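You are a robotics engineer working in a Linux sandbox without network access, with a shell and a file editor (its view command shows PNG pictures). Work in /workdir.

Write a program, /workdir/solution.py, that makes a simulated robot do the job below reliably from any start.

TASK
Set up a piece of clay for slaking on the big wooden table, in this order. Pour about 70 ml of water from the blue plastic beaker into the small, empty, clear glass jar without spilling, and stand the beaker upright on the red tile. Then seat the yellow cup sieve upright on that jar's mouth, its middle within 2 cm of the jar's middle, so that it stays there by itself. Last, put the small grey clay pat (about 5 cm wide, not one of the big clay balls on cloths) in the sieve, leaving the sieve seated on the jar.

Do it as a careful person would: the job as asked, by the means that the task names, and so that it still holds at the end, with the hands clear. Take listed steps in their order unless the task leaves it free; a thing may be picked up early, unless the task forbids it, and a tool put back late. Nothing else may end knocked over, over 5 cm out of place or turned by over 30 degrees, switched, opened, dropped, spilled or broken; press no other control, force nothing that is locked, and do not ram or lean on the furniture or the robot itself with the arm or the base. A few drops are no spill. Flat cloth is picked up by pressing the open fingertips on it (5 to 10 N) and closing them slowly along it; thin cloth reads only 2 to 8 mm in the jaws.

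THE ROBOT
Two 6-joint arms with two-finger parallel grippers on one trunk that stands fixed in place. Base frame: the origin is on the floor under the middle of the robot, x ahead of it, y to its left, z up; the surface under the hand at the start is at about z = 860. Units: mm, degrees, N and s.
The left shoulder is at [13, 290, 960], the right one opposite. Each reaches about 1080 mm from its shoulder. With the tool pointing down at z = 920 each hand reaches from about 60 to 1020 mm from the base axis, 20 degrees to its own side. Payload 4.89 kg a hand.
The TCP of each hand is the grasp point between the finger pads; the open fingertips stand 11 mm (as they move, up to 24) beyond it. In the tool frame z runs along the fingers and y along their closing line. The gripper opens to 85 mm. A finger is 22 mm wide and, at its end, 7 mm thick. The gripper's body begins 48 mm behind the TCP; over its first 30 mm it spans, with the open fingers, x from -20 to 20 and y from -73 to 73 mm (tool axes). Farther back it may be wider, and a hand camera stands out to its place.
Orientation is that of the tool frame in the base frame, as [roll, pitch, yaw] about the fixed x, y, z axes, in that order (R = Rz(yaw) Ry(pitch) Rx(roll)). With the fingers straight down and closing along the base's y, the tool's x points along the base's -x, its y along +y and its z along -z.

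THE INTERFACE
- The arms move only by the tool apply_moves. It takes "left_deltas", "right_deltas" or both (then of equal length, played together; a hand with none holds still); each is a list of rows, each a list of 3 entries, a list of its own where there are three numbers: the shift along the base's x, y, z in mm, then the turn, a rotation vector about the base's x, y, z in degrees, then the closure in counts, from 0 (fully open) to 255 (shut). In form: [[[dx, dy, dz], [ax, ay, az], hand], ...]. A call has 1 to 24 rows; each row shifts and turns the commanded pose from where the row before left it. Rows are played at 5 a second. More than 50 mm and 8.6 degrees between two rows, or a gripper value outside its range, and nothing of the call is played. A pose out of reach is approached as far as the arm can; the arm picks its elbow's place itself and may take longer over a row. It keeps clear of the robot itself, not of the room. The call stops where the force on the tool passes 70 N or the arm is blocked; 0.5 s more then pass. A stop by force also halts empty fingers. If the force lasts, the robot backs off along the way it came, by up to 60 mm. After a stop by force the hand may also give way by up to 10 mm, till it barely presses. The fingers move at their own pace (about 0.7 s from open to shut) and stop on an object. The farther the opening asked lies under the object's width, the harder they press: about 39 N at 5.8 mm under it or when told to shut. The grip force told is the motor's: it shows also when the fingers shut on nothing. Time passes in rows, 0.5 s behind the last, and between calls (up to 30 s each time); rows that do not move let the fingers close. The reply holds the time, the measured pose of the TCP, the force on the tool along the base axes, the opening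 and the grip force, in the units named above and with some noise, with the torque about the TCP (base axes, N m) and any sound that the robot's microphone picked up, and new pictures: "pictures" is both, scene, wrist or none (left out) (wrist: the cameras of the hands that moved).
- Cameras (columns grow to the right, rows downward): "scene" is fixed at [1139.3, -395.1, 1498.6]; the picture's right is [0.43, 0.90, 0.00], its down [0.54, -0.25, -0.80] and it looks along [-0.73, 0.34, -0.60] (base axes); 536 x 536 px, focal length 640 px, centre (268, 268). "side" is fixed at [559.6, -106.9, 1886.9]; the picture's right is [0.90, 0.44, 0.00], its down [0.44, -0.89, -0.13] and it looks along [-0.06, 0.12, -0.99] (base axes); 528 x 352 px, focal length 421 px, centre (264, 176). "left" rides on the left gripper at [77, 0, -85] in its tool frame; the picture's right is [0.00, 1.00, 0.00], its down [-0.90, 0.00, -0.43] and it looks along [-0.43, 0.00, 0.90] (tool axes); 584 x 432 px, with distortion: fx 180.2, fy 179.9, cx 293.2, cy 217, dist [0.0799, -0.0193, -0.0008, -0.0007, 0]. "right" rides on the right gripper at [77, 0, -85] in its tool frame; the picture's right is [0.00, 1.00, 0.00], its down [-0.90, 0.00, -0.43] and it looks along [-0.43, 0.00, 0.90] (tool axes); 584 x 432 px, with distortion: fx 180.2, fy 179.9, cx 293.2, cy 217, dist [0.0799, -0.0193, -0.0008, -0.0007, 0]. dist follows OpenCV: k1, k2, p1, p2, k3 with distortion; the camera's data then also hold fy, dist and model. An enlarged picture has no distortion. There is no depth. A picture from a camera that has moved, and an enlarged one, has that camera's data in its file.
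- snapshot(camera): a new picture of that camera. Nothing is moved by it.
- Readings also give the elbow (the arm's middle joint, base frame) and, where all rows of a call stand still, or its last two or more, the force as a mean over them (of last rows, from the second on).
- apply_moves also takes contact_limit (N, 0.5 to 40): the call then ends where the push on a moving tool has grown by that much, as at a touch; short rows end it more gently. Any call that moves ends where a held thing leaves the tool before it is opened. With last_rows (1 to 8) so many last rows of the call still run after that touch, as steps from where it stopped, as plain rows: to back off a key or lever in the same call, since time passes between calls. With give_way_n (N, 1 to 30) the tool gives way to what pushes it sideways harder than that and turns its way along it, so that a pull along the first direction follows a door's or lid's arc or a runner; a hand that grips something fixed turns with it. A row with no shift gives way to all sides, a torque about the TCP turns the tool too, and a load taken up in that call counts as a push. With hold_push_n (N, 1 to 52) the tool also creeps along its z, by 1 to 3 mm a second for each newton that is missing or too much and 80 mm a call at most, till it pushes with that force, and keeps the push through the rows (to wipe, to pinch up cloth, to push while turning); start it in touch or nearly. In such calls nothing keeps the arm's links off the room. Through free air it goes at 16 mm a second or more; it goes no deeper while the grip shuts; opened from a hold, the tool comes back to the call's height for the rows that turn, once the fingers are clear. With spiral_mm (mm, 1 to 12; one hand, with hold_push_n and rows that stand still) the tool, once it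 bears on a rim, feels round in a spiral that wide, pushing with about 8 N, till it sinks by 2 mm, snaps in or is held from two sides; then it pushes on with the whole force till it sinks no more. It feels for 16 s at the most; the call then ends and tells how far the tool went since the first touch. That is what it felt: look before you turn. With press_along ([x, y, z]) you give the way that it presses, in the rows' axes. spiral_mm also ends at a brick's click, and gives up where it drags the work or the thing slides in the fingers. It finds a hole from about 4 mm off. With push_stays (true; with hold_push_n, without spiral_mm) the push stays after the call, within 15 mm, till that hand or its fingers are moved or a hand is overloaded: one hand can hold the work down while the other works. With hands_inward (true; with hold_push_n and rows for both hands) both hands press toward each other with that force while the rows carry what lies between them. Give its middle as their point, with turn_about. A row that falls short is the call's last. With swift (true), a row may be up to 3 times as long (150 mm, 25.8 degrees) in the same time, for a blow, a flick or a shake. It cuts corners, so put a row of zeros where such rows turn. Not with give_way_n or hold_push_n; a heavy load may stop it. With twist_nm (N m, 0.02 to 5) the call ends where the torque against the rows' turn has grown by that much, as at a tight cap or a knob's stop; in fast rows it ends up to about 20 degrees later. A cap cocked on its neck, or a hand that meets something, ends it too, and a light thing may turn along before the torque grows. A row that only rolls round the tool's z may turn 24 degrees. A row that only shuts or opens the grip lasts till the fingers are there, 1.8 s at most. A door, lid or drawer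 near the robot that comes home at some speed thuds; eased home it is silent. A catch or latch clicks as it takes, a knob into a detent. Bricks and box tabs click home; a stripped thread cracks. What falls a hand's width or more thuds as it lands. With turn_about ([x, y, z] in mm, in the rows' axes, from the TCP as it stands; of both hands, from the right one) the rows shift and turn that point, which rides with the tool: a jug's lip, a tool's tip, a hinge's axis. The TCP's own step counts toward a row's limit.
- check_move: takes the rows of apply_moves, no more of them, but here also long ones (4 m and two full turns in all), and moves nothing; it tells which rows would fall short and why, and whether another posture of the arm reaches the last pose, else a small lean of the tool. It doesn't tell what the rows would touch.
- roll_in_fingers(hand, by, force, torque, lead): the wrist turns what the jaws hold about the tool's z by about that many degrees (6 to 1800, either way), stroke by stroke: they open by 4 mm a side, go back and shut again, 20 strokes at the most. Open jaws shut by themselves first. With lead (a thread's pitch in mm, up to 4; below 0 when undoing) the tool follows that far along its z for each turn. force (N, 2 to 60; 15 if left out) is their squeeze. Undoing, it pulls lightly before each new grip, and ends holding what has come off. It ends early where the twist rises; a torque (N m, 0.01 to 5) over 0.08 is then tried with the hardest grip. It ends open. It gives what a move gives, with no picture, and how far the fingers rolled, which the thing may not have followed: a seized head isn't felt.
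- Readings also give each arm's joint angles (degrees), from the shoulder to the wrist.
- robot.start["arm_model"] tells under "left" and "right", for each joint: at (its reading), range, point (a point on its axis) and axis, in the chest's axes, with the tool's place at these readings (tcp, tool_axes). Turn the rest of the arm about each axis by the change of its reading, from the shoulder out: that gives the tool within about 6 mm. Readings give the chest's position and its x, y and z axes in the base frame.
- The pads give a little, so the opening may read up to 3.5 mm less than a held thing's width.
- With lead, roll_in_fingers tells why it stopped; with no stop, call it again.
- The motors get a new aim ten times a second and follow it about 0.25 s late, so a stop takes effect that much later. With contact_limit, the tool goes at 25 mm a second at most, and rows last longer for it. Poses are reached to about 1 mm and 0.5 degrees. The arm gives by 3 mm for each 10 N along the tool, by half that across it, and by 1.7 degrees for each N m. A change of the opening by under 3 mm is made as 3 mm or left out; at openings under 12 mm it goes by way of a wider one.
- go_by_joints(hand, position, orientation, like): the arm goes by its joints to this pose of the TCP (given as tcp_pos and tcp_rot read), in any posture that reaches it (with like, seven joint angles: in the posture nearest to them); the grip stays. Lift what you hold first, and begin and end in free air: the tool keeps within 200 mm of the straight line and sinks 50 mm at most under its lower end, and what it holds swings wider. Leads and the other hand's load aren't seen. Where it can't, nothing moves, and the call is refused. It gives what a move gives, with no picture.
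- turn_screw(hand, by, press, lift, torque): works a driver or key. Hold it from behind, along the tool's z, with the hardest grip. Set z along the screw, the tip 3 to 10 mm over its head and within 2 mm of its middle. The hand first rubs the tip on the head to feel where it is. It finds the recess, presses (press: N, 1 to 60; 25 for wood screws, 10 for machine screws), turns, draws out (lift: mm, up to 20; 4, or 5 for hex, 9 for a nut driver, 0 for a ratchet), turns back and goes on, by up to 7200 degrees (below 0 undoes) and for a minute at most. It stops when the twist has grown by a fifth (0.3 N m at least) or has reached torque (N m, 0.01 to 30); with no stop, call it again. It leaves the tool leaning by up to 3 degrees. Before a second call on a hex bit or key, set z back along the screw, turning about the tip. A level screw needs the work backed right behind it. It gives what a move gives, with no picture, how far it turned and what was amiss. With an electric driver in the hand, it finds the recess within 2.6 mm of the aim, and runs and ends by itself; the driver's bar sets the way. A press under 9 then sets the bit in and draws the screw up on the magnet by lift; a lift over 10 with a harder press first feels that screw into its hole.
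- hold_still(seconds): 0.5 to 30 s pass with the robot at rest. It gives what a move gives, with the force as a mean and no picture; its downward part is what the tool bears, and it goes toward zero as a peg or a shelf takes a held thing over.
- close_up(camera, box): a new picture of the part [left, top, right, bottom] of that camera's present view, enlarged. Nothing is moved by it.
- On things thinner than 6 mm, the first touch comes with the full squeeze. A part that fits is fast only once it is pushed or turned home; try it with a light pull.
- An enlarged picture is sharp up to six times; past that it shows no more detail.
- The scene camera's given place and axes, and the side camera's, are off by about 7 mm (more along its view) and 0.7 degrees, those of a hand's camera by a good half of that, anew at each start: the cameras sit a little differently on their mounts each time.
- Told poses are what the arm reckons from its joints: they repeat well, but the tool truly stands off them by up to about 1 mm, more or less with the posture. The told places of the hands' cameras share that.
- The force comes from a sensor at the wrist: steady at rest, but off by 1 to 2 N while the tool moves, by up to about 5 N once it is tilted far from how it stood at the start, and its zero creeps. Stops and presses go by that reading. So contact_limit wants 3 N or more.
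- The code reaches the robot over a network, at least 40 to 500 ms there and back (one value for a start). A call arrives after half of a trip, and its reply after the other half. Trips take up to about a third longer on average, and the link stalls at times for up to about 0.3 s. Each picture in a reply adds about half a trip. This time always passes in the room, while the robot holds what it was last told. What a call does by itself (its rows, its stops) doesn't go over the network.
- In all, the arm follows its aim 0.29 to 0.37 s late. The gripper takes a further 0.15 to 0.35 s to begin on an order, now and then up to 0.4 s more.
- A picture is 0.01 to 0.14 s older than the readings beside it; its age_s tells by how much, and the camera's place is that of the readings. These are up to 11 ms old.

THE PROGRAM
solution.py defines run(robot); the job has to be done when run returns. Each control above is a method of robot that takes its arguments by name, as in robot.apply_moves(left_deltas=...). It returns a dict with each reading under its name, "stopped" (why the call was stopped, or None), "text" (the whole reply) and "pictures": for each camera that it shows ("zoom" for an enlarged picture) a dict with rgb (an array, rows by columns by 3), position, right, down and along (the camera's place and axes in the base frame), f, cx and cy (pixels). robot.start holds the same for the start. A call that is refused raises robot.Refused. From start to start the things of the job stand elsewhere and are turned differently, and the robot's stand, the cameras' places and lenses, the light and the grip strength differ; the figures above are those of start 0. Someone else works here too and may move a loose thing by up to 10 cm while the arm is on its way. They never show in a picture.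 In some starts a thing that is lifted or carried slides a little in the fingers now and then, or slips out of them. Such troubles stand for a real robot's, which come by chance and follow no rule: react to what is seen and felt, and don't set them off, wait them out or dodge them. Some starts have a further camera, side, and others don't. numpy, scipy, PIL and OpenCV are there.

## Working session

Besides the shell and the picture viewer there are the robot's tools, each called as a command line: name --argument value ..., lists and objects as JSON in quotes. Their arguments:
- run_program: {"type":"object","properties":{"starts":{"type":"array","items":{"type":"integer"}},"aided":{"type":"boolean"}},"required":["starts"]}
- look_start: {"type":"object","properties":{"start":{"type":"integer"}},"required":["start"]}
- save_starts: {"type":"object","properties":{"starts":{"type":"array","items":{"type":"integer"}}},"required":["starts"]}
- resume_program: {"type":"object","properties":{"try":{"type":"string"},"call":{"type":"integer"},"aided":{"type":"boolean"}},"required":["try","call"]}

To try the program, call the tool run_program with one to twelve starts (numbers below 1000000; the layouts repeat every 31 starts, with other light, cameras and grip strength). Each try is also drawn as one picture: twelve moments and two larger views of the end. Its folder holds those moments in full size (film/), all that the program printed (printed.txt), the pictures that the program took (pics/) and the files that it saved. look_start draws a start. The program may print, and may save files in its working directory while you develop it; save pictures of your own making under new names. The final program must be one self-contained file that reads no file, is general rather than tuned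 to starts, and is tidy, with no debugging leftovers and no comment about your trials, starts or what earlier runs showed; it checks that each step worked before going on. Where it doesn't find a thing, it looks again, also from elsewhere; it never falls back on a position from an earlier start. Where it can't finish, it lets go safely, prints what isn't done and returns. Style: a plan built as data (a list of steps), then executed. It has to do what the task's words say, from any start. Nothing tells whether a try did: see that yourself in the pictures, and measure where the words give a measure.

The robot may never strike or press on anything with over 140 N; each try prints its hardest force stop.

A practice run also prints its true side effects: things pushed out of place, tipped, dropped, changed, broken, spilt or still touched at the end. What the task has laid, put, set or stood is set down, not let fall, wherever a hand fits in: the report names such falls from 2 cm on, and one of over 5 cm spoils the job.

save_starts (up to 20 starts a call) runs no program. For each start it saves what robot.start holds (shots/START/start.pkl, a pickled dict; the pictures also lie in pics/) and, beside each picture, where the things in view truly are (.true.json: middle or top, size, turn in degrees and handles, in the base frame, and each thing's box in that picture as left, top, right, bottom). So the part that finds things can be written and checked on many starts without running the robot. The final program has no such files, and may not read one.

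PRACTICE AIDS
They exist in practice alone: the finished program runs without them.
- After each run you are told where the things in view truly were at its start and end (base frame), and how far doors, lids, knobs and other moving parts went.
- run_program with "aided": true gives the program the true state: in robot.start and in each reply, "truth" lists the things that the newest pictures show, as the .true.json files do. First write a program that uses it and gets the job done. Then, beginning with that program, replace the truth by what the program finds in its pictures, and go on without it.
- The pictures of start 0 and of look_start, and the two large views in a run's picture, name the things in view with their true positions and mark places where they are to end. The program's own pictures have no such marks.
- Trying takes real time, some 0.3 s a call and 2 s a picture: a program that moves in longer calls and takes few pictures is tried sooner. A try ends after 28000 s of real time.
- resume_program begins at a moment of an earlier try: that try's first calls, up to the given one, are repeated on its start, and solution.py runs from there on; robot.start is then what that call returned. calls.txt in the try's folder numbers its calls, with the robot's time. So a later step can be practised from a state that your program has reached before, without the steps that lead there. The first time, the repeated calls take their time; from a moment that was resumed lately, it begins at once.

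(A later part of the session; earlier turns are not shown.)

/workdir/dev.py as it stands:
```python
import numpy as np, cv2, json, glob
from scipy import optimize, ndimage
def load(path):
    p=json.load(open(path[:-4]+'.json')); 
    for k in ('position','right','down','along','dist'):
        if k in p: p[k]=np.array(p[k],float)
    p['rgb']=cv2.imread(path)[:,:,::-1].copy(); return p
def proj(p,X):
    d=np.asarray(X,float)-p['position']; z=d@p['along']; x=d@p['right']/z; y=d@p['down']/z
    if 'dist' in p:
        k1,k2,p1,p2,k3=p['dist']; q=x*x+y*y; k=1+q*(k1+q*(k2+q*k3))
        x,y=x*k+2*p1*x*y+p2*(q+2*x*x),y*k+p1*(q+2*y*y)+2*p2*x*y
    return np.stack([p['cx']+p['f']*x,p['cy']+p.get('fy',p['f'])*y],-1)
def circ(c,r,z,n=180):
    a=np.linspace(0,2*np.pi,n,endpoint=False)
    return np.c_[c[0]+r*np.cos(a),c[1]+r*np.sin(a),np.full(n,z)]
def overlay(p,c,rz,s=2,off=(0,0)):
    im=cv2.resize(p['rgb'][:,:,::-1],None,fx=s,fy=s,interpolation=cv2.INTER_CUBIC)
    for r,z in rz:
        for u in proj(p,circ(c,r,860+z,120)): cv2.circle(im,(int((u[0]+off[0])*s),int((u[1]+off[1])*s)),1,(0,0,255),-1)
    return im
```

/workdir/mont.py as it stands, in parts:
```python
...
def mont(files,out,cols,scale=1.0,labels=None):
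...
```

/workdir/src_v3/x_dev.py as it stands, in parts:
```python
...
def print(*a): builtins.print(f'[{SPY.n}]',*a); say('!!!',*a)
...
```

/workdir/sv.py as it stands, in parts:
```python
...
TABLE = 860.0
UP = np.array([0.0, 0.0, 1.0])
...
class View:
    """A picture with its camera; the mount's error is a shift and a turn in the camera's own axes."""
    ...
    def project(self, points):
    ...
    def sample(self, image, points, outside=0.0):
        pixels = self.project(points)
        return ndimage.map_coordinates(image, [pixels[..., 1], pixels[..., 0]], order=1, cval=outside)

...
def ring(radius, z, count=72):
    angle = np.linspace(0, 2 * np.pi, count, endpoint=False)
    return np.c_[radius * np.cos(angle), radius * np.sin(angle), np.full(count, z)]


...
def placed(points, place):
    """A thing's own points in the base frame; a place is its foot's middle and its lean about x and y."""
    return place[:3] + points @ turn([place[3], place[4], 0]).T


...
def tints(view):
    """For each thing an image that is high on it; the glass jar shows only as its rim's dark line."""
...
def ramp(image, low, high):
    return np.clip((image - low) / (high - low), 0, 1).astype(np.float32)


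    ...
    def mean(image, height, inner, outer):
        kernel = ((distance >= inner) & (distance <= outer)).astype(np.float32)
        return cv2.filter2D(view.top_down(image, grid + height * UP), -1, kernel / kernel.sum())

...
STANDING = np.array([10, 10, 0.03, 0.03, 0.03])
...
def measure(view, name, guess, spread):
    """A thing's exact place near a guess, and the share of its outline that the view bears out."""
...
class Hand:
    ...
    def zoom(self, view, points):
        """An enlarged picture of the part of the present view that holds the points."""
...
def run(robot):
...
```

View /workdir/runs/018_start100/film.png

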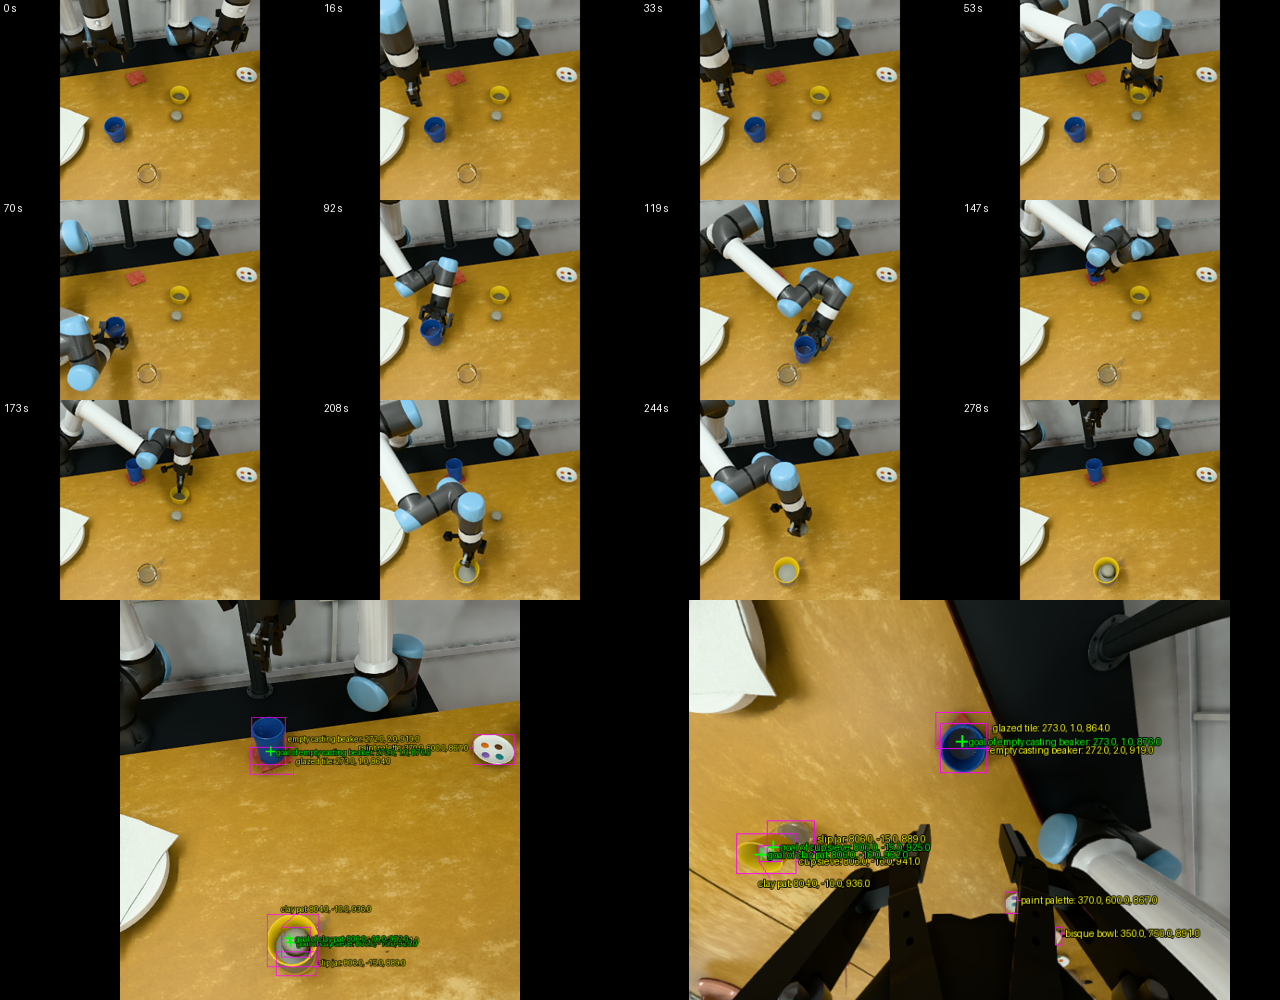

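```bash
cd /workdir && ls runs/018_start100 runs/018_start100/film && ls runs/018_start100/pics | head -150 | tr '\n' ' ' && echo && cat t_level.py && cat mont.py && head -30 runs/018_start100/calls.txt | cut -c1-200
```

```text
runs/018_start100:
calls.txt
film
film.png
pics
printed.txt
solution.py

runs/018_start100/film:
00_0s.png
01_16s.png
02_33s.png
03_53s.png
04_70s.png
05_92s.png
06_119s.png
07_147s.png
08_173s.png
09_208s.png
10_244s.png
11_278s.png
000_left.json 000_left.png 000_right.json 000_right.png 000_scene.json 000_scene.png 000_side.json 000_side.png 005_right.json 005_right.png 009_right.json 009_right.png 013_right.json 013_right.png 017_right.json 017_right.png 021_right.json 021_right.png 025_right.json 025_right.png 026_zoom.json 026_zoom.png 030_right.json 030_right.png 031_zoom.json 031_zoom.png 035_right.json 035_right.png 036_zoom.json 036_zoom.png 040_right.json 040_right.png 041_zoom.json 041_zoom.png 045_right.json 045_right.png 046_zoom.json 046_zoom.png 051_right.json 051_right.png 052_zoom.json 052_zoom.png 056_right.json 056_right.png 057_zoom.json 057_zoom.png 064_right.json 064_right.png 065_zoom.json 065_zoom.png 071_right.json 071_right.png 072_zoom.json 072_zoom.png 074_right.json 074_right.png 075_zoom.json 075_zoom.png 079_right.json 079_right.png 080_zoom.json 080_zoom.png 082_right.json 082_right.png 083_zoom.json 083_zoom.png 087_right.json 087_right.png 088_zoom.json 088_zoom.png 090_right.json 090_right.png 091_zoom.json 091_zoom.png 099_right.json 099_right.png 100_zoom.json 100_zoom.png 102_right.json 102_right.png 103_zoom.json 103_zoom.png 107_right.json 107_right.png 108_zoom.json 108_zoom.png 110_right.json 110_right.png 111_zoom.json 111_zoom.png 115_right.json 115_right.png 116_zoom.json 116_zoom.png 126_right.json 126_right.png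 127_zoom.json 127_zoom.png 132_right.json 132_right.png 133_zoom.json 133_zoom.png 136_right.json 136_right.png 137_zoom.json 137_zoom.png 144_right.json 144_right.png 145_zoom.json 145_zoom.png 149_right.json 149_right.png 150_zoom.json 150_zoom.png 152_right.json 152_right.png 153_zoom.json 153_zoom.png 156_right.json 156_right.png 157_zoom.json 157_zoom.png 160_right.json 160_right.png 161_zoom.json 161_zoom.png 170_right.json 170_right.png 171_zoom.json 171_zoom.png 176_right.json 176_right.png 177_zoom.json 177_zoom.png 180_right.json 180_right.png 181_zoom.json 181_zoom.png 188_right.json 188_right.png 192_right.json 192_right.png 194_right.json 194_right.png 195_zoom.json 195_zoom.png 198_right.json 198_right.png 200_right.json 200_right.png 
import sys; from t_show import *
ims=[];lab=[]
for d in sys.argv[2:]:
    d='runs/'+d
    es=[(e,fn) for e,fn in entries(d) if e[1]=='jar' and e[9]>.4]
    tr=open(d+'/trace.txt').read()
    import re
    k=int(re.search(r"take \['sieve'\] \[(\d+)",tr).group(1))
    e,fn=[x for x in es if x[0][0]>k][0]
    v=View(load(fn),e[5]); im=cv2.resize(v.rgb[:,:,::-1].copy(),None,fx=1.5,fy=1.5,interpolation=cv2.INTER_CUBIC)
    for r,z,c in ((37,15,(255,0,0)),(37,20,(0,0,255)),(37,25,(0,160,0))):
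        for u in v.project(placed(ring(r,z,60),e[8])): cv2.circle(im,(int(round(u[0]*1.5)),int(round(u[1]*1.5))),1,c,-1)
    ims.append(im); lab.append(d+' '+str(e[0]))
mont(ims,sys.argv[1],2,1,lab)
import sys,cv2,numpy as np
def mont(files,out,cols,scale=1.0,labels=None):
    ims=[f if isinstance(f,np.ndarray) else cv2.imread(f) for f in files]
    ims=[cv2.resize(i,None,fx=scale,fy=scale,interpolation=cv2.INTER_AREA if scale<1 else cv2.INTER_CUBIC) for i in ims]
    h=max(i.shape[0] for i in ims); w=max(i.shape[1] for i in ims)
    rows=(len(ims)+cols-1)//cols
    M=np.zeros((rows*h,cols*w,3),np.uint8)
    for k,i in enumerate(ims):
        r,c=divmod(k,cols); M[r*h:r*h+i.shape[0],c*w:c*w+i.shape[1]]=i
        lab=labels[k] if labels else (files[k][-28:] if isinstance(files[k],str) else str(k))
        cv2.putText(M,str(lab),(c*w+3,r*h+14),cv2.FONT_HERSHEY_SIMPLEX,0.45,(0,0,0),3)
        cv2.putText(M,str(lab),(c*w+3,r*h+14),cv2.FONT_HERSHEY_SIMPLEX,0.45,(255,255,255),1)
    cv2.imwrite(out,M)
if __name__=='__main__':
    mont(sys.argv[4:],sys.argv[1],int(sys.argv[2]),float(sys.argv[3]))
1 2.8 s apply_moves
2 5.8 s apply_moves
3 7.0 s hold_still
4 7.2 s snapshot
5 10.9 s apply_moves
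6 12.1 s hold_still
7 12.3 s snapshot
8 16.0 s apply_moves
9 17.1 s hold_still
10 17.3 s snapshot
11 21.1 s apply_moves
12 22.3 s hold_still
13 22.4 s snapshot
14 26.1 s apply_moves
15 27.3 s hold_still
16 27.5 s snapshot
17 33.2 s apply_moves
18 34.4 s hold_still
19 34.6 s snapshot
20 34.8 s close_up
21 39.7 s apply_moves
22 40.9 s hold_still
23 41.1 s snapshot
24 41.5 s close_up
25 47.1 s apply_moves
26 48.2 s hold_still
27 48.4 s snapshot
28 48.7 s close_up
29 51.9 s apply_moves
30 53.2 s hold_still
```

```bash
cd /workdir && cat t_show.py | head -30 && cat runs/018_start100/pics/133_zoom.json && python3 mont.py /tmp/end12.png 4 0.62 $(for s in 100 101 102 103 104 105 106 107 108 109 110 111; do ls runs/018_start$s/film/11_*; done)
```

```text
"""python3 t_show.py run out cols scale n1 n2 ...: the zooms of logged measure calls with the fitted model"""
import sv,sys,pickle,glob,json; from sv import *
from dev import load
from mont import mont
def entries(d):
    L=pickle.load(open(d+'/log.pkl','rb')); zs=[(f,json.load(open(f[:-4]+'.json'))) for f in sorted(glob.glob(d+'/pics/*zoom.png'))]
    k=0
    for e in L:
        n,name,guess,spread,T,mount,pos,f,p,sh=e
        c=[i for i,(a,b) in enumerate(zs) if np.linalg.norm(np.array(b['position'])-pos)<.12 and abs(b['f']-f)<.5 and i>=k]
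        if c: k=c[0]; yield e,zs[k][0]
def draw(v,name,p):
    im=v.rgb[:,:,::-1].copy()
    pts=placed(ring(34.9,57.5,40),p) if name=='jar' else placed(silhouette(v,body_points(name),p,40),p)
    for u in v.project(pts): cv2.circle(im,(int(round(u[0])),int(round(u[1]))),1,(0,0,255),-1)
    return im
if __name__=='__main__':
    ims=[];lab=[]
    for spec in sys.argv[4:]:
        d,ns=spec.split(':'); ns=[int(x) for x in ns.split(',')]
        for e,fn in entries('runs/'+d):
            if e[0] in ns: ims.append(draw(View(load(fn),e[5]),e[1],e[8])); lab.append(f'{d} {e[0]} {e[1]} {e[9]:.2f}')
    mont(ims,sys.argv[1],int(sys.argv[2]),float(sys.argv[3]),lab)
{"position": [348.9, 146.7, 1081.0], "right": [-0.9421, 0.2493, -0.2242], "down": [0.1373, 0.8969, 0.4205], "along": [0.3059, 0.3653, -0.8792], "f": 693.0, "cx": 408.5, "cy": 281.7, "age_s": 0.019}
```

View /tmp/end12.png

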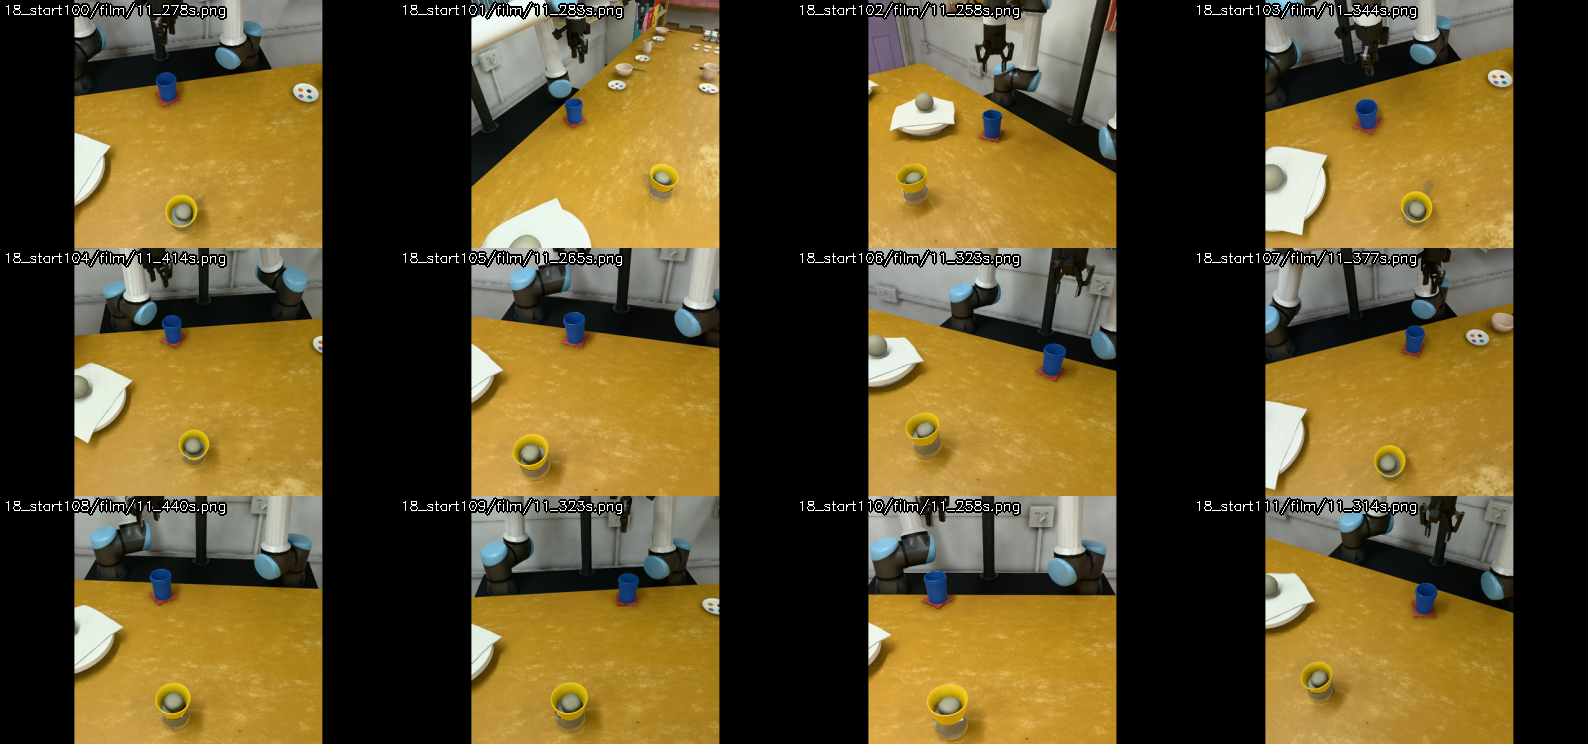

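```bash
cd /workdir && cat > t_jar.py <<'EOF'
"""python3 t_jar.py out run...: the jar after the pour, seen past the held sieve, with rings at 15/20/25 mm"""
import sv,sys,glob,json,re; from sv import *
from dev import load
from mont import mont
ims=[];lab=[]
JAR={}
for spec in sys.argv[2:]:
    d,y=spec.split(':'); d='runs/'+d; jar=np.array([806.,float(y),TABLE,0,0])
    c=[]
    for f in sorted(glob.glob(d+'/pics/*zoom.png')):
        v=View(load(f),np.zeros(6)); h,w=v.rgb.shape[:2]
        u=v.project(placed(ring(40,30),jar))
        if not (u.min()>0 and u[:,0].max()<w and u[:,1].max()<h and np.linalg.norm(u.mean(0)-[w/2,h/2])<70): continue
        p,sh=measure(v,'jar',jar,STANDING)
        yellow=(ramp(tints(v)['sieve'],0.0,1)>0).mean()
        if sh>.5: c.append((f,v,p,sh))
    print(d,[(x[0][-12:-9],round(x[3],2),round(float(np.linalg.norm((x[1].position-jar[:3])[:2])))) for x in c])
    far=[x for x in c if np.linalg.norm((x[1].position-jar[:3])[:2])>90]
    f,v,p,sh=far[-1]
    im=cv2.resize(v.rgb[:,:,::-1].copy(),None,fx=1.0,fy=1.0)
    for r,z,col in ((37,15,(255,0,0)),(37,20,(0,0,255)),(37,25,(0,160,0))):
        for u in v.project(placed(ring(r,z,40),p)): cv2.circle(im,(int(round(u[0])),int(round(u[1]))),1,col,-1)
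    ims.append(im); lab.append(d[5:]+' '+f[-12:-9])
mont(ims,sys.argv[1],3,1,lab)
EOF
python3 t_jar.py /tmp/jarA.png 018_start100:-15 018_start101:-15 018_start102:-15 018_start103:-15 018_start104:-115 018_start105:-115; python3 t_jar.py /tmp/jarB.png 018_start106:-115 018_start107:-115 018_start108:-15 018_start109:-115 018_start110:-65 018_start111:-115
```

```text
runs/018_start100 [('031', np.float64(0.69), 119)]
runs/018_start101 [('030', np.float64(1.0), 120), ('071', np.float64(0.78), 229), ('079', np.float64(0.68), 138), ('084', np.float64(0.53), 11)]
runs/018_start102 [('030', np.float64(0.64), 121), ('082', np.float64(0.52), 132)]
runs/018_start103 [('030', np.float64(1.0), 122), ('110', np.float64(0.82), 230), ('118', np.float64(0.74), 133), ('122', np.float64(0.57), 6), ('142', np.float64(0.98), 163), ('149', np.float64(0.84), 124), ('154', np.float64(0.59), 3), ('217', np.float64(0.57), 224)]
runs/018_start104 [('031', np.float64(0.96), 42), ('074', np.float64(0.85), 197), ('082', np.float64(0.57), 132), ('087', np.float64(0.53), 5)]
runs/018_start105 [('030', np.float64(0.96), 41), ('072', np.float64(0.89), 194), ('080', np.float64(0.6), 133), ('085', np.float64(0.55), 7), ('150', np.float64(0.6), 222), ('158', np.float64(0.55), 102)]
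runs/018_start106 [('031', np.float64(0.96), 42), ('076', np.float64(0.62), 231), ('084', np.float64(0.7), 133), ('089', np.float64(0.57), 6)]
runs/018_start107 [('031', np.float64(0.74), 40), ('076', np.float64(0.71), 228), ('084', np.float64(0.56), 132), ('089', np.float64(0.51), 4)]
runs/018_start108 [('031', np.float64(1.0), 121), ('083', np.float64(0.52), 134), ('088', np.float64(0.52), 12)]
runs/018_start109 [('030', np.float64(0.96), 43), ('108', np.float64(0.78), 195), ('116', np.float64(0.7), 131), ('120', np.float64(0.56), 4)]
runs/018_start110 [('030', np.float64(0.96), 41), ('072', np.float64(0.82), 195), ('080', np.float64(0.68), 132), ('085', np.float64(0.62), 7), ('151', np.float64(0.62), 220)]
runs/018_start111 [('031', np.float64(0.99), 44), ('084', np.float64(0.6), 132), ('089', np.float64(0.56), 6), ('173', np.float64(0.52), 177)]
```

View /tmp/jarA.png

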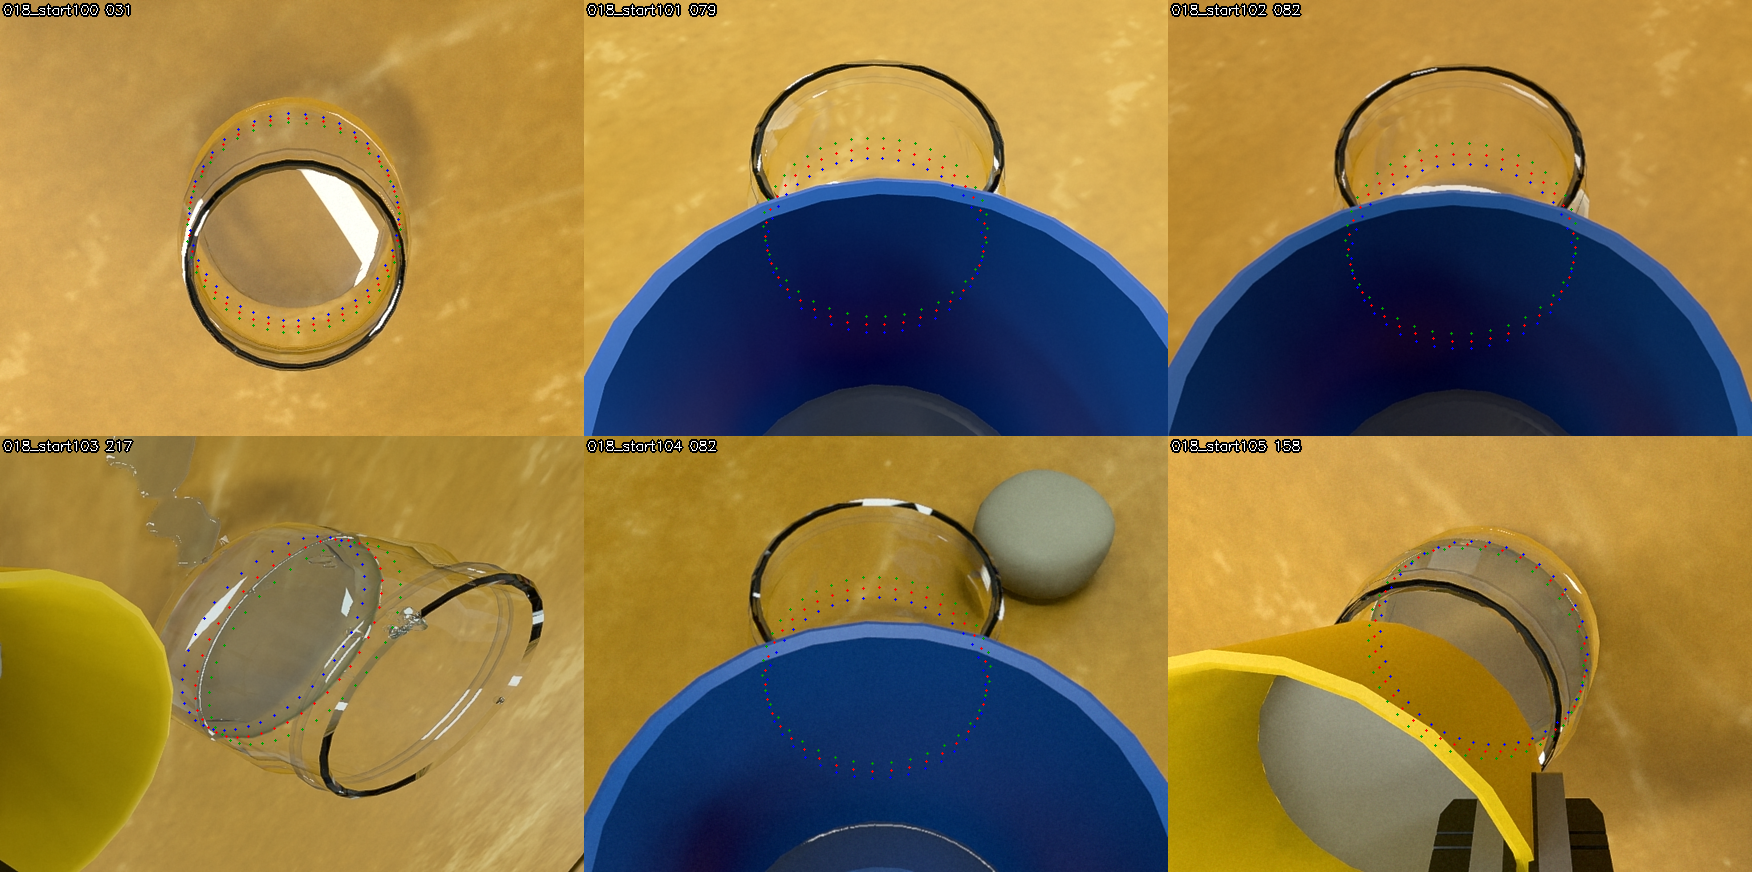

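```bash
cd /workdir && cat > t_jar.py <<'EOF'
"""python3 t_jar.py out run:y...: the jar after the pour, seen past the held sieve, with rings at 15/20/25 mm"""
import sv,sys,glob,json,re; from sv import *
from dev import load
from mont import mont
ims=[];lab=[]
for spec in sys.argv[2:]:
    d,y=spec.split(':'); d='runs/'+d; jar=np.array([806.,float(y),TABLE,0,0])
    c=[]
    for f in sorted(glob.glob(d+'/pics/*zoom.png')):
        v=View(load(f),np.zeros(6)); h,w=v.rgb.shape[:2]
        u=v.project(placed(ring(40,30),jar))
        far=np.linalg.norm((v.position-jar[:3])[:2])
        if not (np.linalg.norm(u.mean(0)-[w/2,h/2])<110 and far>125 and v.position[2]<1120): continue
        t=tints(v); blue=(t['beaker']>.2).mean()
        yellow=np.mean(v.sample(t['pat'],placed(ring(42,95),jar),1)<.2)
        if blue>.05 or yellow>.6: continue
        p,sh=measure(v,'jar',jar,STANDING)
        c.append((f,v,p,sh,far))
    print(d,[(x[0][-12:-9],round(float(x[3]),2),round(x[4])) for x in c])
    c=[x for x in c if int(x[0][-12:-9])>115]
    if not c: continue
    f,v,p,sh,_=c[0]
    im=v.rgb[:,:,::-1].copy()
    for r,z,col in ((37,15,(255,0,0)),(37,20,(0,0,255)),(37,25,(0,160,0))):
        for u in v.project(placed(ring(r,z,40),p)): cv2.circle(im,(int(round(u[0])),int(round(u[1]))),1,col,-1)
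    ims.append(im); lab.append(d[5:]+' '+f[-12:-9])
mont(ims,sys.argv[1],3,1,lab)
EOF
python3 t_jar.py /tmp/jarA.png 018_start100:-15 018_start101:-15 018_start102:-15 018_start103:-15 018_start104:-115 018_start105:-115; python3 t_jar.py /tmp/jarB.png 018_start106:-115 018_start107:-115 018_start108:-15 018_start109:-115 018_start110:-65 018_start111:-115
```

```text
runs/018_start100 [('075', 0.38, 229), ('153', 0.34, 220)]
runs/018_start101 [('071', 0.78, 229), ('152', 0.41, 178)]
runs/018_start102 [('074', 0.36, 230), ('152', 0.34, 221)]
runs/018_start103 [('110', 0.82, 230), ('217', 0.57, 224)]
runs/018_start104 [('074', 0.85, 197), ('185', 0.49, 223)]
runs/018_start105 [('072', 0.89, 194), ('150', 0.6, 222)]
runs/018_start106 [('076', 0.62, 231), ('155', 0.33, 221)]
runs/018_start107 [('076', 0.71, 228), ('156', 0.38, 160)]
runs/018_start108 [('074', 0.46, 196), ('230', 0.47, 175)]
runs/018_start109 [('108', 0.78, 195), ('205', 0.33, 224)]
runs/018_start110 [('072', 0.82, 195), ('151', 0.62, 220)]
runs/018_start111 [('076', 0.35, 229), ('173', 0.53, 177)]
```

View /tmp/jarA.png

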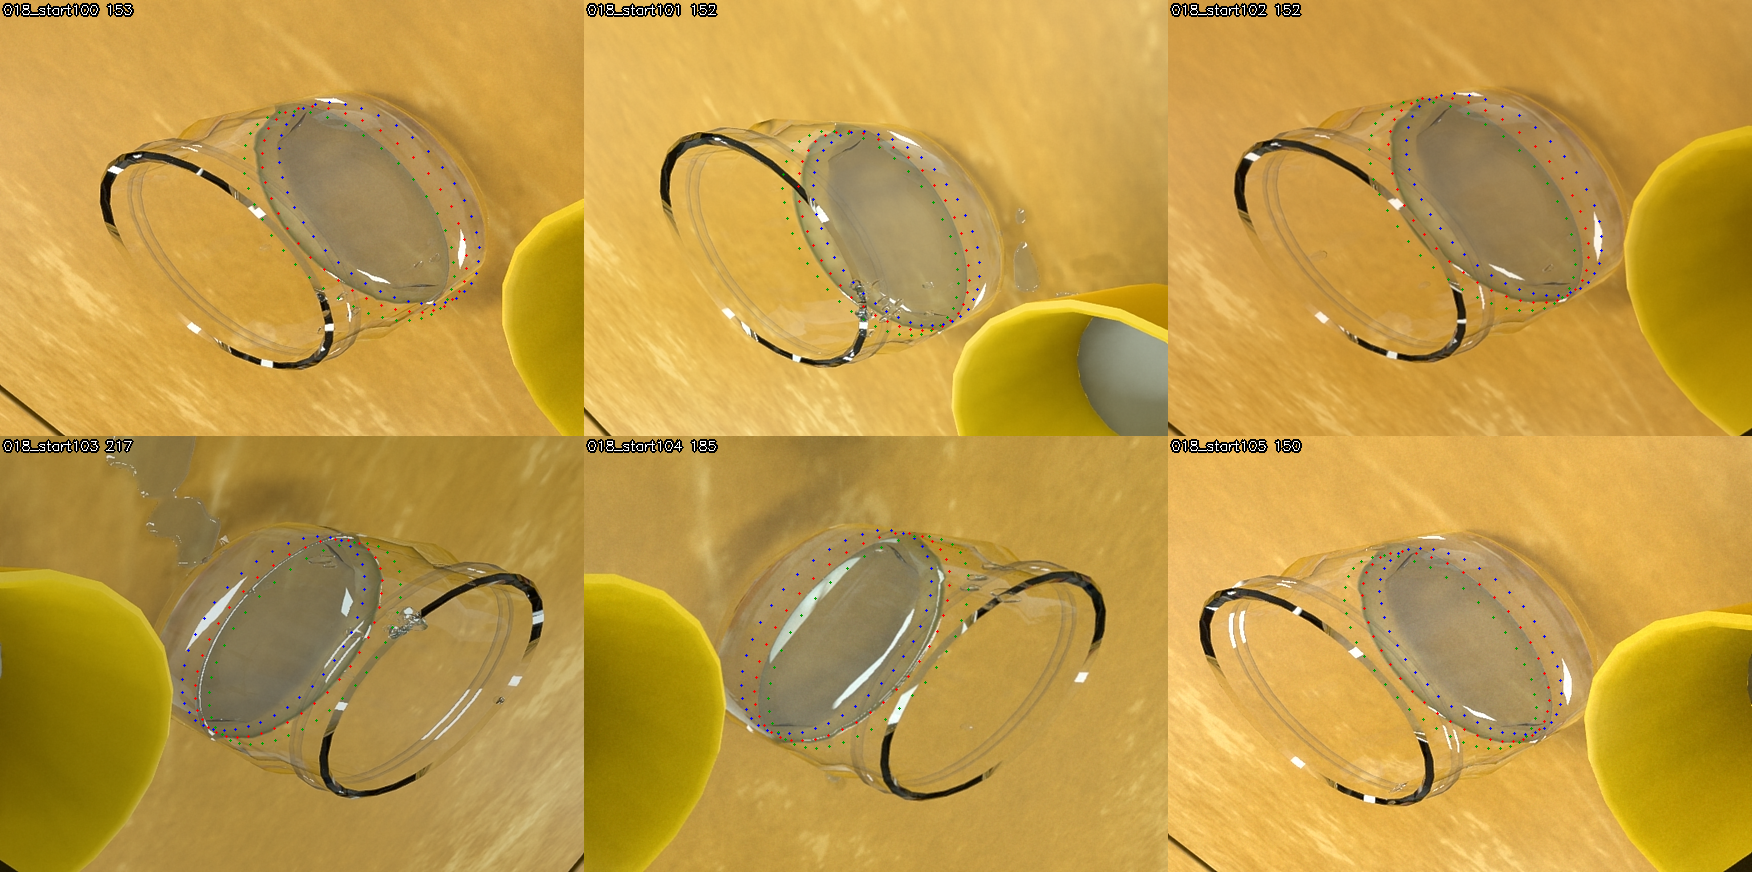

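View /tmp/jarB.png

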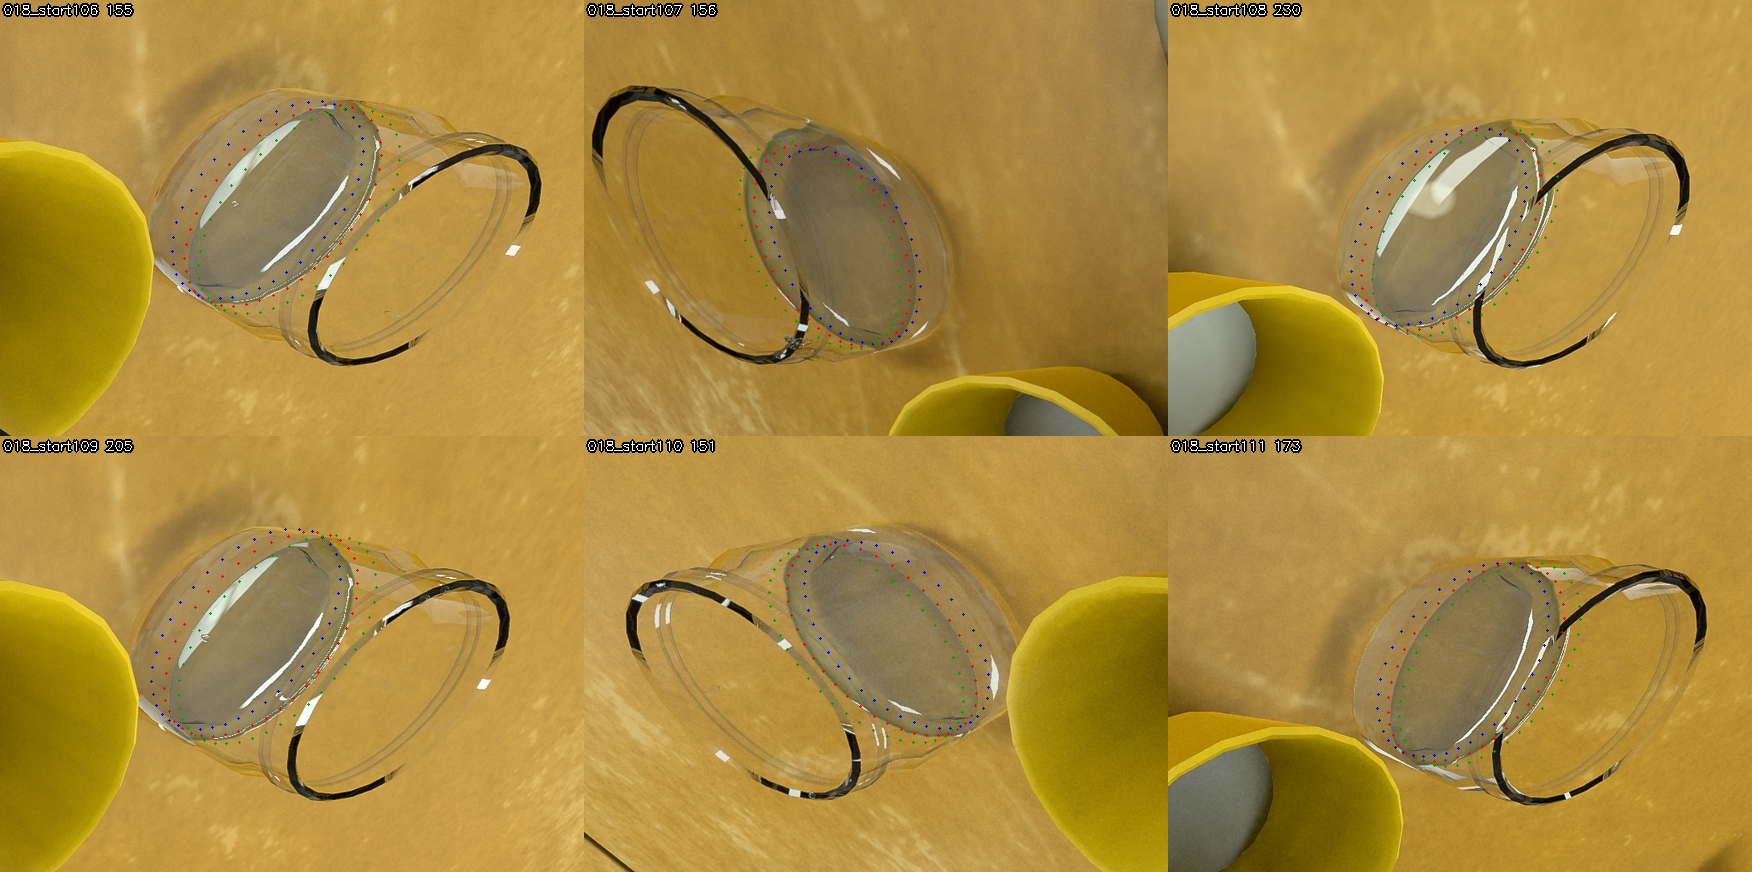

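```bash
cd /workdir && cat > t_wet.py <<'EOF'
"""python3 t_wet.py out cols run:y...: top-down view of the table round the jar from the last scene frame"""
import sv,sys,glob,json,re; from sv import *
from dev import load
from mont import mont
ims=[];lab=[]
for spec in sys.argv[3:]:
    d,y=spec.split(':'); d='runs/'+d; jar=np.array([806.,float(y),TABLE,0,0])
    p=load(d+'/pics/000_scene.png')
    fs=sorted(glob.glob(d+'/film/*.png'))
    for f in (fs[7],):
        im=cv2.imread(f); s=im.shape[0]/p['rgb'].shape[0]
        v=View(p,np.zeros(6)); u=v.project(jar[None,:3]+15*UP)[0]*s
        r=int(55*s)
        im=cv2.copyMakeBorder(im,r,r,r,r,cv2.BORDER_CONSTANT)
        c=im[int(u[1]):int(u[1])+2*r,int(u[0]):int(u[0])+2*r]
        ims.append(cv2.resize(c,(330,330),interpolation=cv2.INTER_CUBIC)); lab.append(d[5:]+' '+f.split('_')[-1])
mont(ims,sys.argv[1],int(sys.argv[2]),1,lab)
EOF
python3 t_wet.py /tmp/wet.png 4 018_start100:-15 018_start101:-15 018_start102:-15 018_start103:-15 018_start104:-115 018_start105:-115 018_start106:-115 018_start107:-115 018_start108:-15 018_start109:-115 018_start110:-65 018_start111:-115; sed -n 100,165p runs/018_start103/calls.txt | tr '\n' ';'; cat t_pour.py; cat src/x_dev.py | cut -c1-260
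```

```text
100 143.4 s snapshot;101 143.6 s close_up;102 144.8 s hold_still;103 144.9 s snapshot;104 145.0 s close_up;105 149.3 s apply_moves;106 151.8 s hold_still;107 155.3 s apply_moves;108 156.8 s hold_still;109 157.9 s hold_still;110 158.0 s snapshot;111 158.2 s close_up;112 162.8 s apply_moves;113 163.9 s hold_still;114 164.0 s snapshot;115 164.1 s close_up;116 165.5 s hold_still;117 165.6 s snapshot;118 165.7 s close_up;119 169.7 s apply_moves;120 170.8 s hold_still;121 170.9 s snapshot;122 171.1 s close_up;123 172.4 s hold_still;124 172.5 s snapshot;125 172.6 s close_up;126 175.2 s apply_moves;127 176.3 s hold_still;128 176.4 s snapshot;129 176.5 s close_up;130 177.7 s hold_still;131 177.8 s snapshot;132 178.0 s close_up;133 182.3 s apply_moves;134 184.8 s hold_still;135 188.3 s apply_moves;136 189.9 s hold_still;137 190.9 s hold_still;138 191.0 s snapshot;139 191.2 s close_up;140 192.5 s hold_still;141 192.6 s snapshot;142 192.8 s close_up;143 198.8 s apply_moves;144 199.9 s hold_still;145 200.0 s snapshot;146 200.1 s close_up;147 201.4 s hold_still;148 201.5 s snapshot;149 201.6 s close_up;150 206.2 s apply_moves;151 207.3 s hold_still;152 207.4 s snapshot;153 207.5 s close_up;154 209.2 s apply_moves;155 211.9 s apply_moves;156 214.3 s apply_moves;157 216.1 s apply_moves;158 219.4 s apply_moves;159 222.5 s apply_moves;160 223.6 s hold_still;161 223.7 s snapshot;162 223.8 s close_up;163 226.9 s apply_moves;164 229.1 s apply_moves;165 230.2 s hold_still;from t_gauges import *
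for d in sorted(glob.glob(sys.argv[1])):
    row=[]
    for l in open(d+'/trace.txt'):
        m=re.search(r'GAUGE \[(.*?)\] share (\S+) water (\S+) moved-in-hand \[(.*?)\] truth \[(.*?)\]',l)
        if m:
            p=np.array(m[1].split(),float); mv=np.array(m[4].split(),float); t=np.array(m[5].split(),float)
            row.append(m[3]+(f'({t[3]:.0f})' if t[3]>1 else '') if t[3]<20 else f'[guess {lean_of(p-mv):.1f} fit {lean_of(p):.1f} true {t[3]:.0f}]')
        m=re.search(r'tip_out \[(.*?)\]',l)
        if m: row.append(f'|keep {m[1]}|')
        if 'About' in l: break
    print(d[9:],' '.join(row))


import pickle, time, builtins
NAMES={'beaker':'empty casting beaker','jar':'slip jar','tile':'glazed tile','sieve':'cup sieve','pat':'clay pat'}
JOB=[]; TR=open('trace.txt','w',buffering=1)
def say(*a): builtins.print(*a,file=TR)
def print(*a): builtins.print(f'[{SPY.n}]',*a); say('!!!',*a)
def HELD(): return JOB[0].held if JOB else None
_init=Job.__init__
def init(s,r): JOB[:]=[s]; s.held=None; _init(s,r)
Job.__init__=init
TRUTH={}; LOG=[]; CLOCK=[0]; TAKEN=set()
def note_truth(reply):
    CLOCK[0]=reply.get('clock',CLOCK[0]); TAKEN.add(HELD())
    for t in reply.get('truth',[]) or []:
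        for k,n in NAMES.items():
            if t['name']==n:
                new=np.r_[t['centre'][:2],t['foot_top_z'][0],t.get('tilt',0)]
                if k in TRUTH and k not in TAKEN and np.linalg.norm(new[:2]-TRUTH[k][:2])>8: print('MOVED',k,TRUTH[k],'->',new,'tcp',reply.get('right_tcp_pos'))
                TRUTH[k]=new
class Spy:
    def __init__(s,r): s._r=r; s.start=r.start; s.Refused=r.Refused; note_truth(r.start); s.n=0
    def __getattr__(s,k):
        f=getattr(s._r,k)
        def g(**kw):
            r=f(**kw); s.n+=1; note_truth(r)
            if r.get('stopped'): say(f'   [{s.n}] stopped:',r['stopped'][:90],r['right_tcp_pos'])
            return r
        return g
_measure=measure
def measure(view,name,guess,spread):
    p,sh=_measure(view,name,guess,spread)
    T=TRUTH.get(name)
    if spread is LOOSE or spread is STANDING or spread is LEANING and sh>.4: say(f'   [{SPY.n} t{CLOCK[0]:.0f}] {name} {"loose" if spread is LOOSE else "lean" if spread is LEANING else "stand"} share {sh:.2f} at {p.round(1)} guess-off {(guess-p)[:3].round(0)}'
    LOG.append((SPY.n,name,guess,spread,T,JOB[0].hand.mount,view.told[0],view.focal[0],p,sh))
    return p,sh
_me=mount_error
def mount_error(views):
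    m,n=_me(views); say('   mount',m.round(2),n); return m,n
_feel=Hand.feel
def feel(s,goal,pace,force):
    left=_feel(s,goal,pace,force); say('   feel left',round(left,1),'force',s.reading('ft_force'),'pose',s.pose.round(1)); return left
Hand.feel=feel
_grip=Hand.grip
def grip(s,gap):
    g=_grip(s,gap); say('   grip',round(float(gap),1),'->',g,s.reading('grasp_force'),s.reading('ft_force')); return g
Hand.grip=grip
_follow=Hand.follow
def follow(s,path,pace):
    if len(s.load) and pace is Hand.CARRYING: say(f'   [{SPY.n}] carry {np.linalg.norm(np.diff(path[:,:3],axis=0),axis=1).sum():.0f} mm, median foot {np.median(path[:,2])-s.carry_height(path[0])+CARRY:.0f} max {path[:,2].max()-s.carry_height(path[0])+CARRY:.0f
    _follow(s,path,pace)
Hand.follow=follow
_shown=Hand.shown
def shown(s,poses,points):
    r=_shown(s,poses,points)
    if len(poses)==1: say('   shown',r.round(2))
    return r
Hand.shown=shown
def scene_zoom(X,rad,cam='scene'):
    v=View(SPY.start['pictures'][cam],np.zeros(6)); u=v.project(np.array([X],float))[0]; r=v.focal[0]*rad/np.linalg.norm(X-v.position)
    H,W=v.rgb.shape[:2]
    try: SPY.close_up(camera=cam,box=[int(max(0,u[0]-r)),int(max(0,u[1]-r)),int(min(W,u[0]+r)),int(min(H,u[1]+r))])
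    except Exception as e: say(e)

_gauge=gauge
def gauge(view,guess):
    p,sh,w=_gauge(view,guess); T=TRUTH.get('beaker')
    say(f'   [{SPY.n} t{CLOCK[0]:.0f}] GAUGE {p.round(1)} share {sh:.2f} water {w if w is None else round(w,1)} moved-in-hand {(p-guess).round(1)} truth {T}'); return p,sh,w
_ps=holds_pat
def holds_pat(v,s):
    r=_ps(v,s); say('   pat share',r); return r
def traced(cls,k):
    f=getattr(cls,k)
    def g(s,*a,**kw):
        say(f' > {k}',[x if isinstance(x,str) else np.round(x,1) for x in a if isinstance(x,(str,float)) ],f'[{SPY.n} t{CLOCK[0]:.0f} real {time.time()-T0:.0f}]')
        r=f(s,*a,**kw)
        if isinstance(r,(bool,np.bool_)): say(f' < {k}',r)
        return r
    setattr(cls,k,g)
for k in ('sweep','take','set_down','rests_on','check_place','tip_out','recover','find','search'): traced(Job,k)
_choose=Hand.choose
def choose(s,options,near=()):
    p,l=_choose(s,options,near); say('   choose',s.name,l,'gap',round(s.clearance(p,near)),p[0].round(0)); return p,l
Hand.choose=choose
_run=run
def run(robot):
    global SPY,T0
    np.set_printoptions(suppress=True,linewidth=200,legacy='1.25')
    SPY=Spy(robot); T0=time.time()
    try: _run(SPY)
    finally:
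        pickle.dump(LOG,open('log.pkl','wb')); print('real',round(time.time()-T0),'cpu',round(time.process_time()))
```

View /tmp/wet.png

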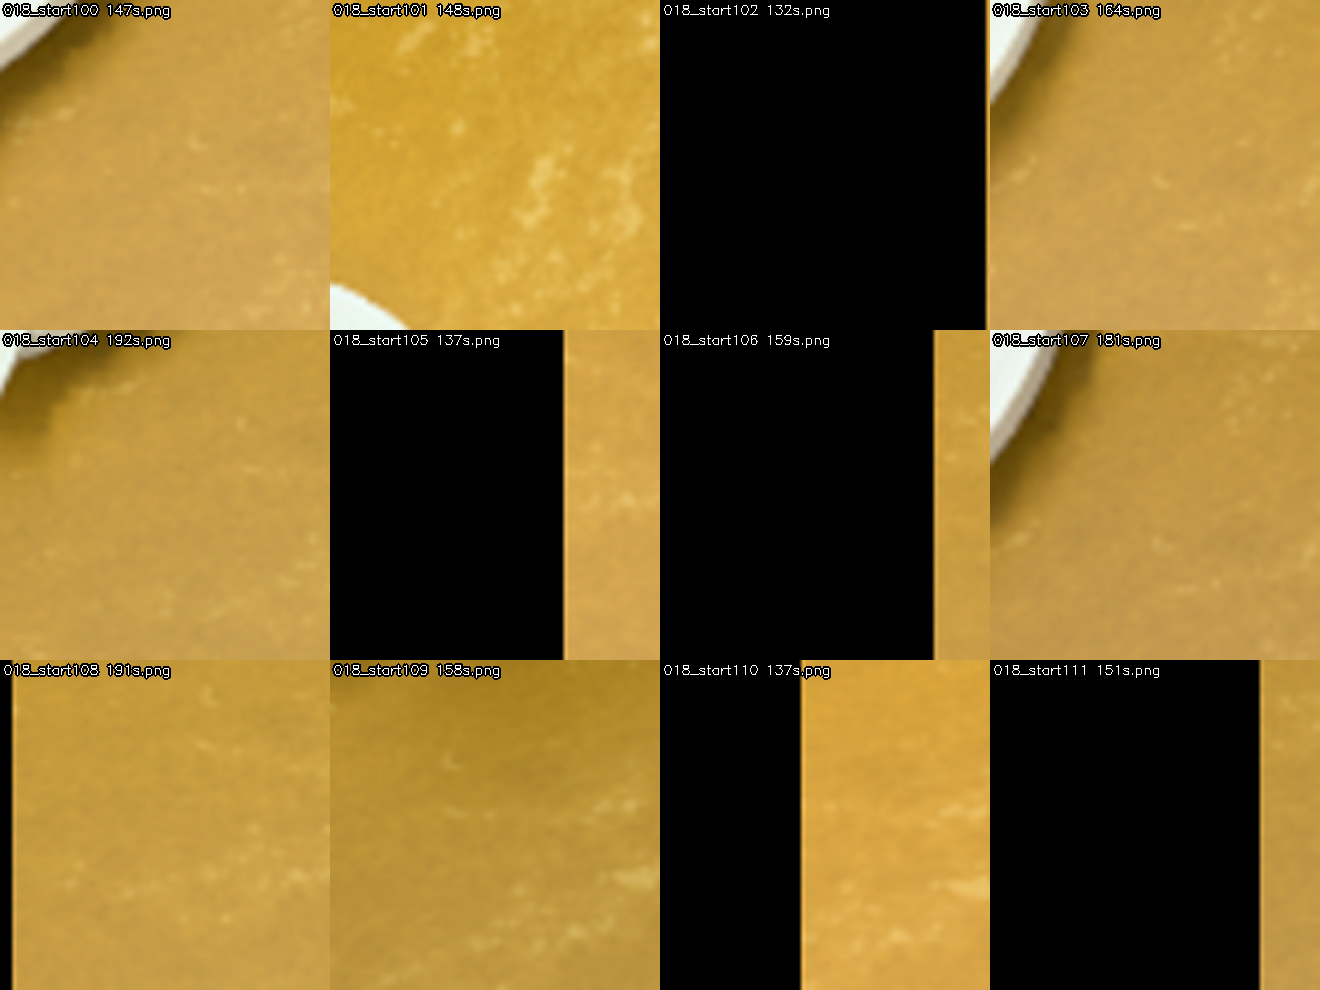

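```bash
cd /workdir && python3 - <<'EOF'
s=open('t_wet.py').read()
s=s.replace("*s\n        r=","*s; u[0]+=(im.shape[1]-p['rgb'].shape[1]*s)/2\n        r=").replace("(fs[7],)","(fs[8],)")
open('t_wet.py','w').write(s)
EOF
python3 -c "
import cv2;print(cv2.imread('/workdir/runs/018_start100/film/07_147s.png').shape, cv2.imread('/workdir/runs/018_start100/pics/000_scene.png').shape)"
python3 t_wet.py /tmp/wet.png 4 018_start100:-15 018_start101:-15 018_start102:-15 018_start103:-15 018_start104:-115 018_start105:-115 018_start106:-115 018_start107:-115 018_start108:-15 018_start109:-115 018_start110:-65 018_start111:-115
```

```text
(400, 640, 3) (536, 536, 3)
```

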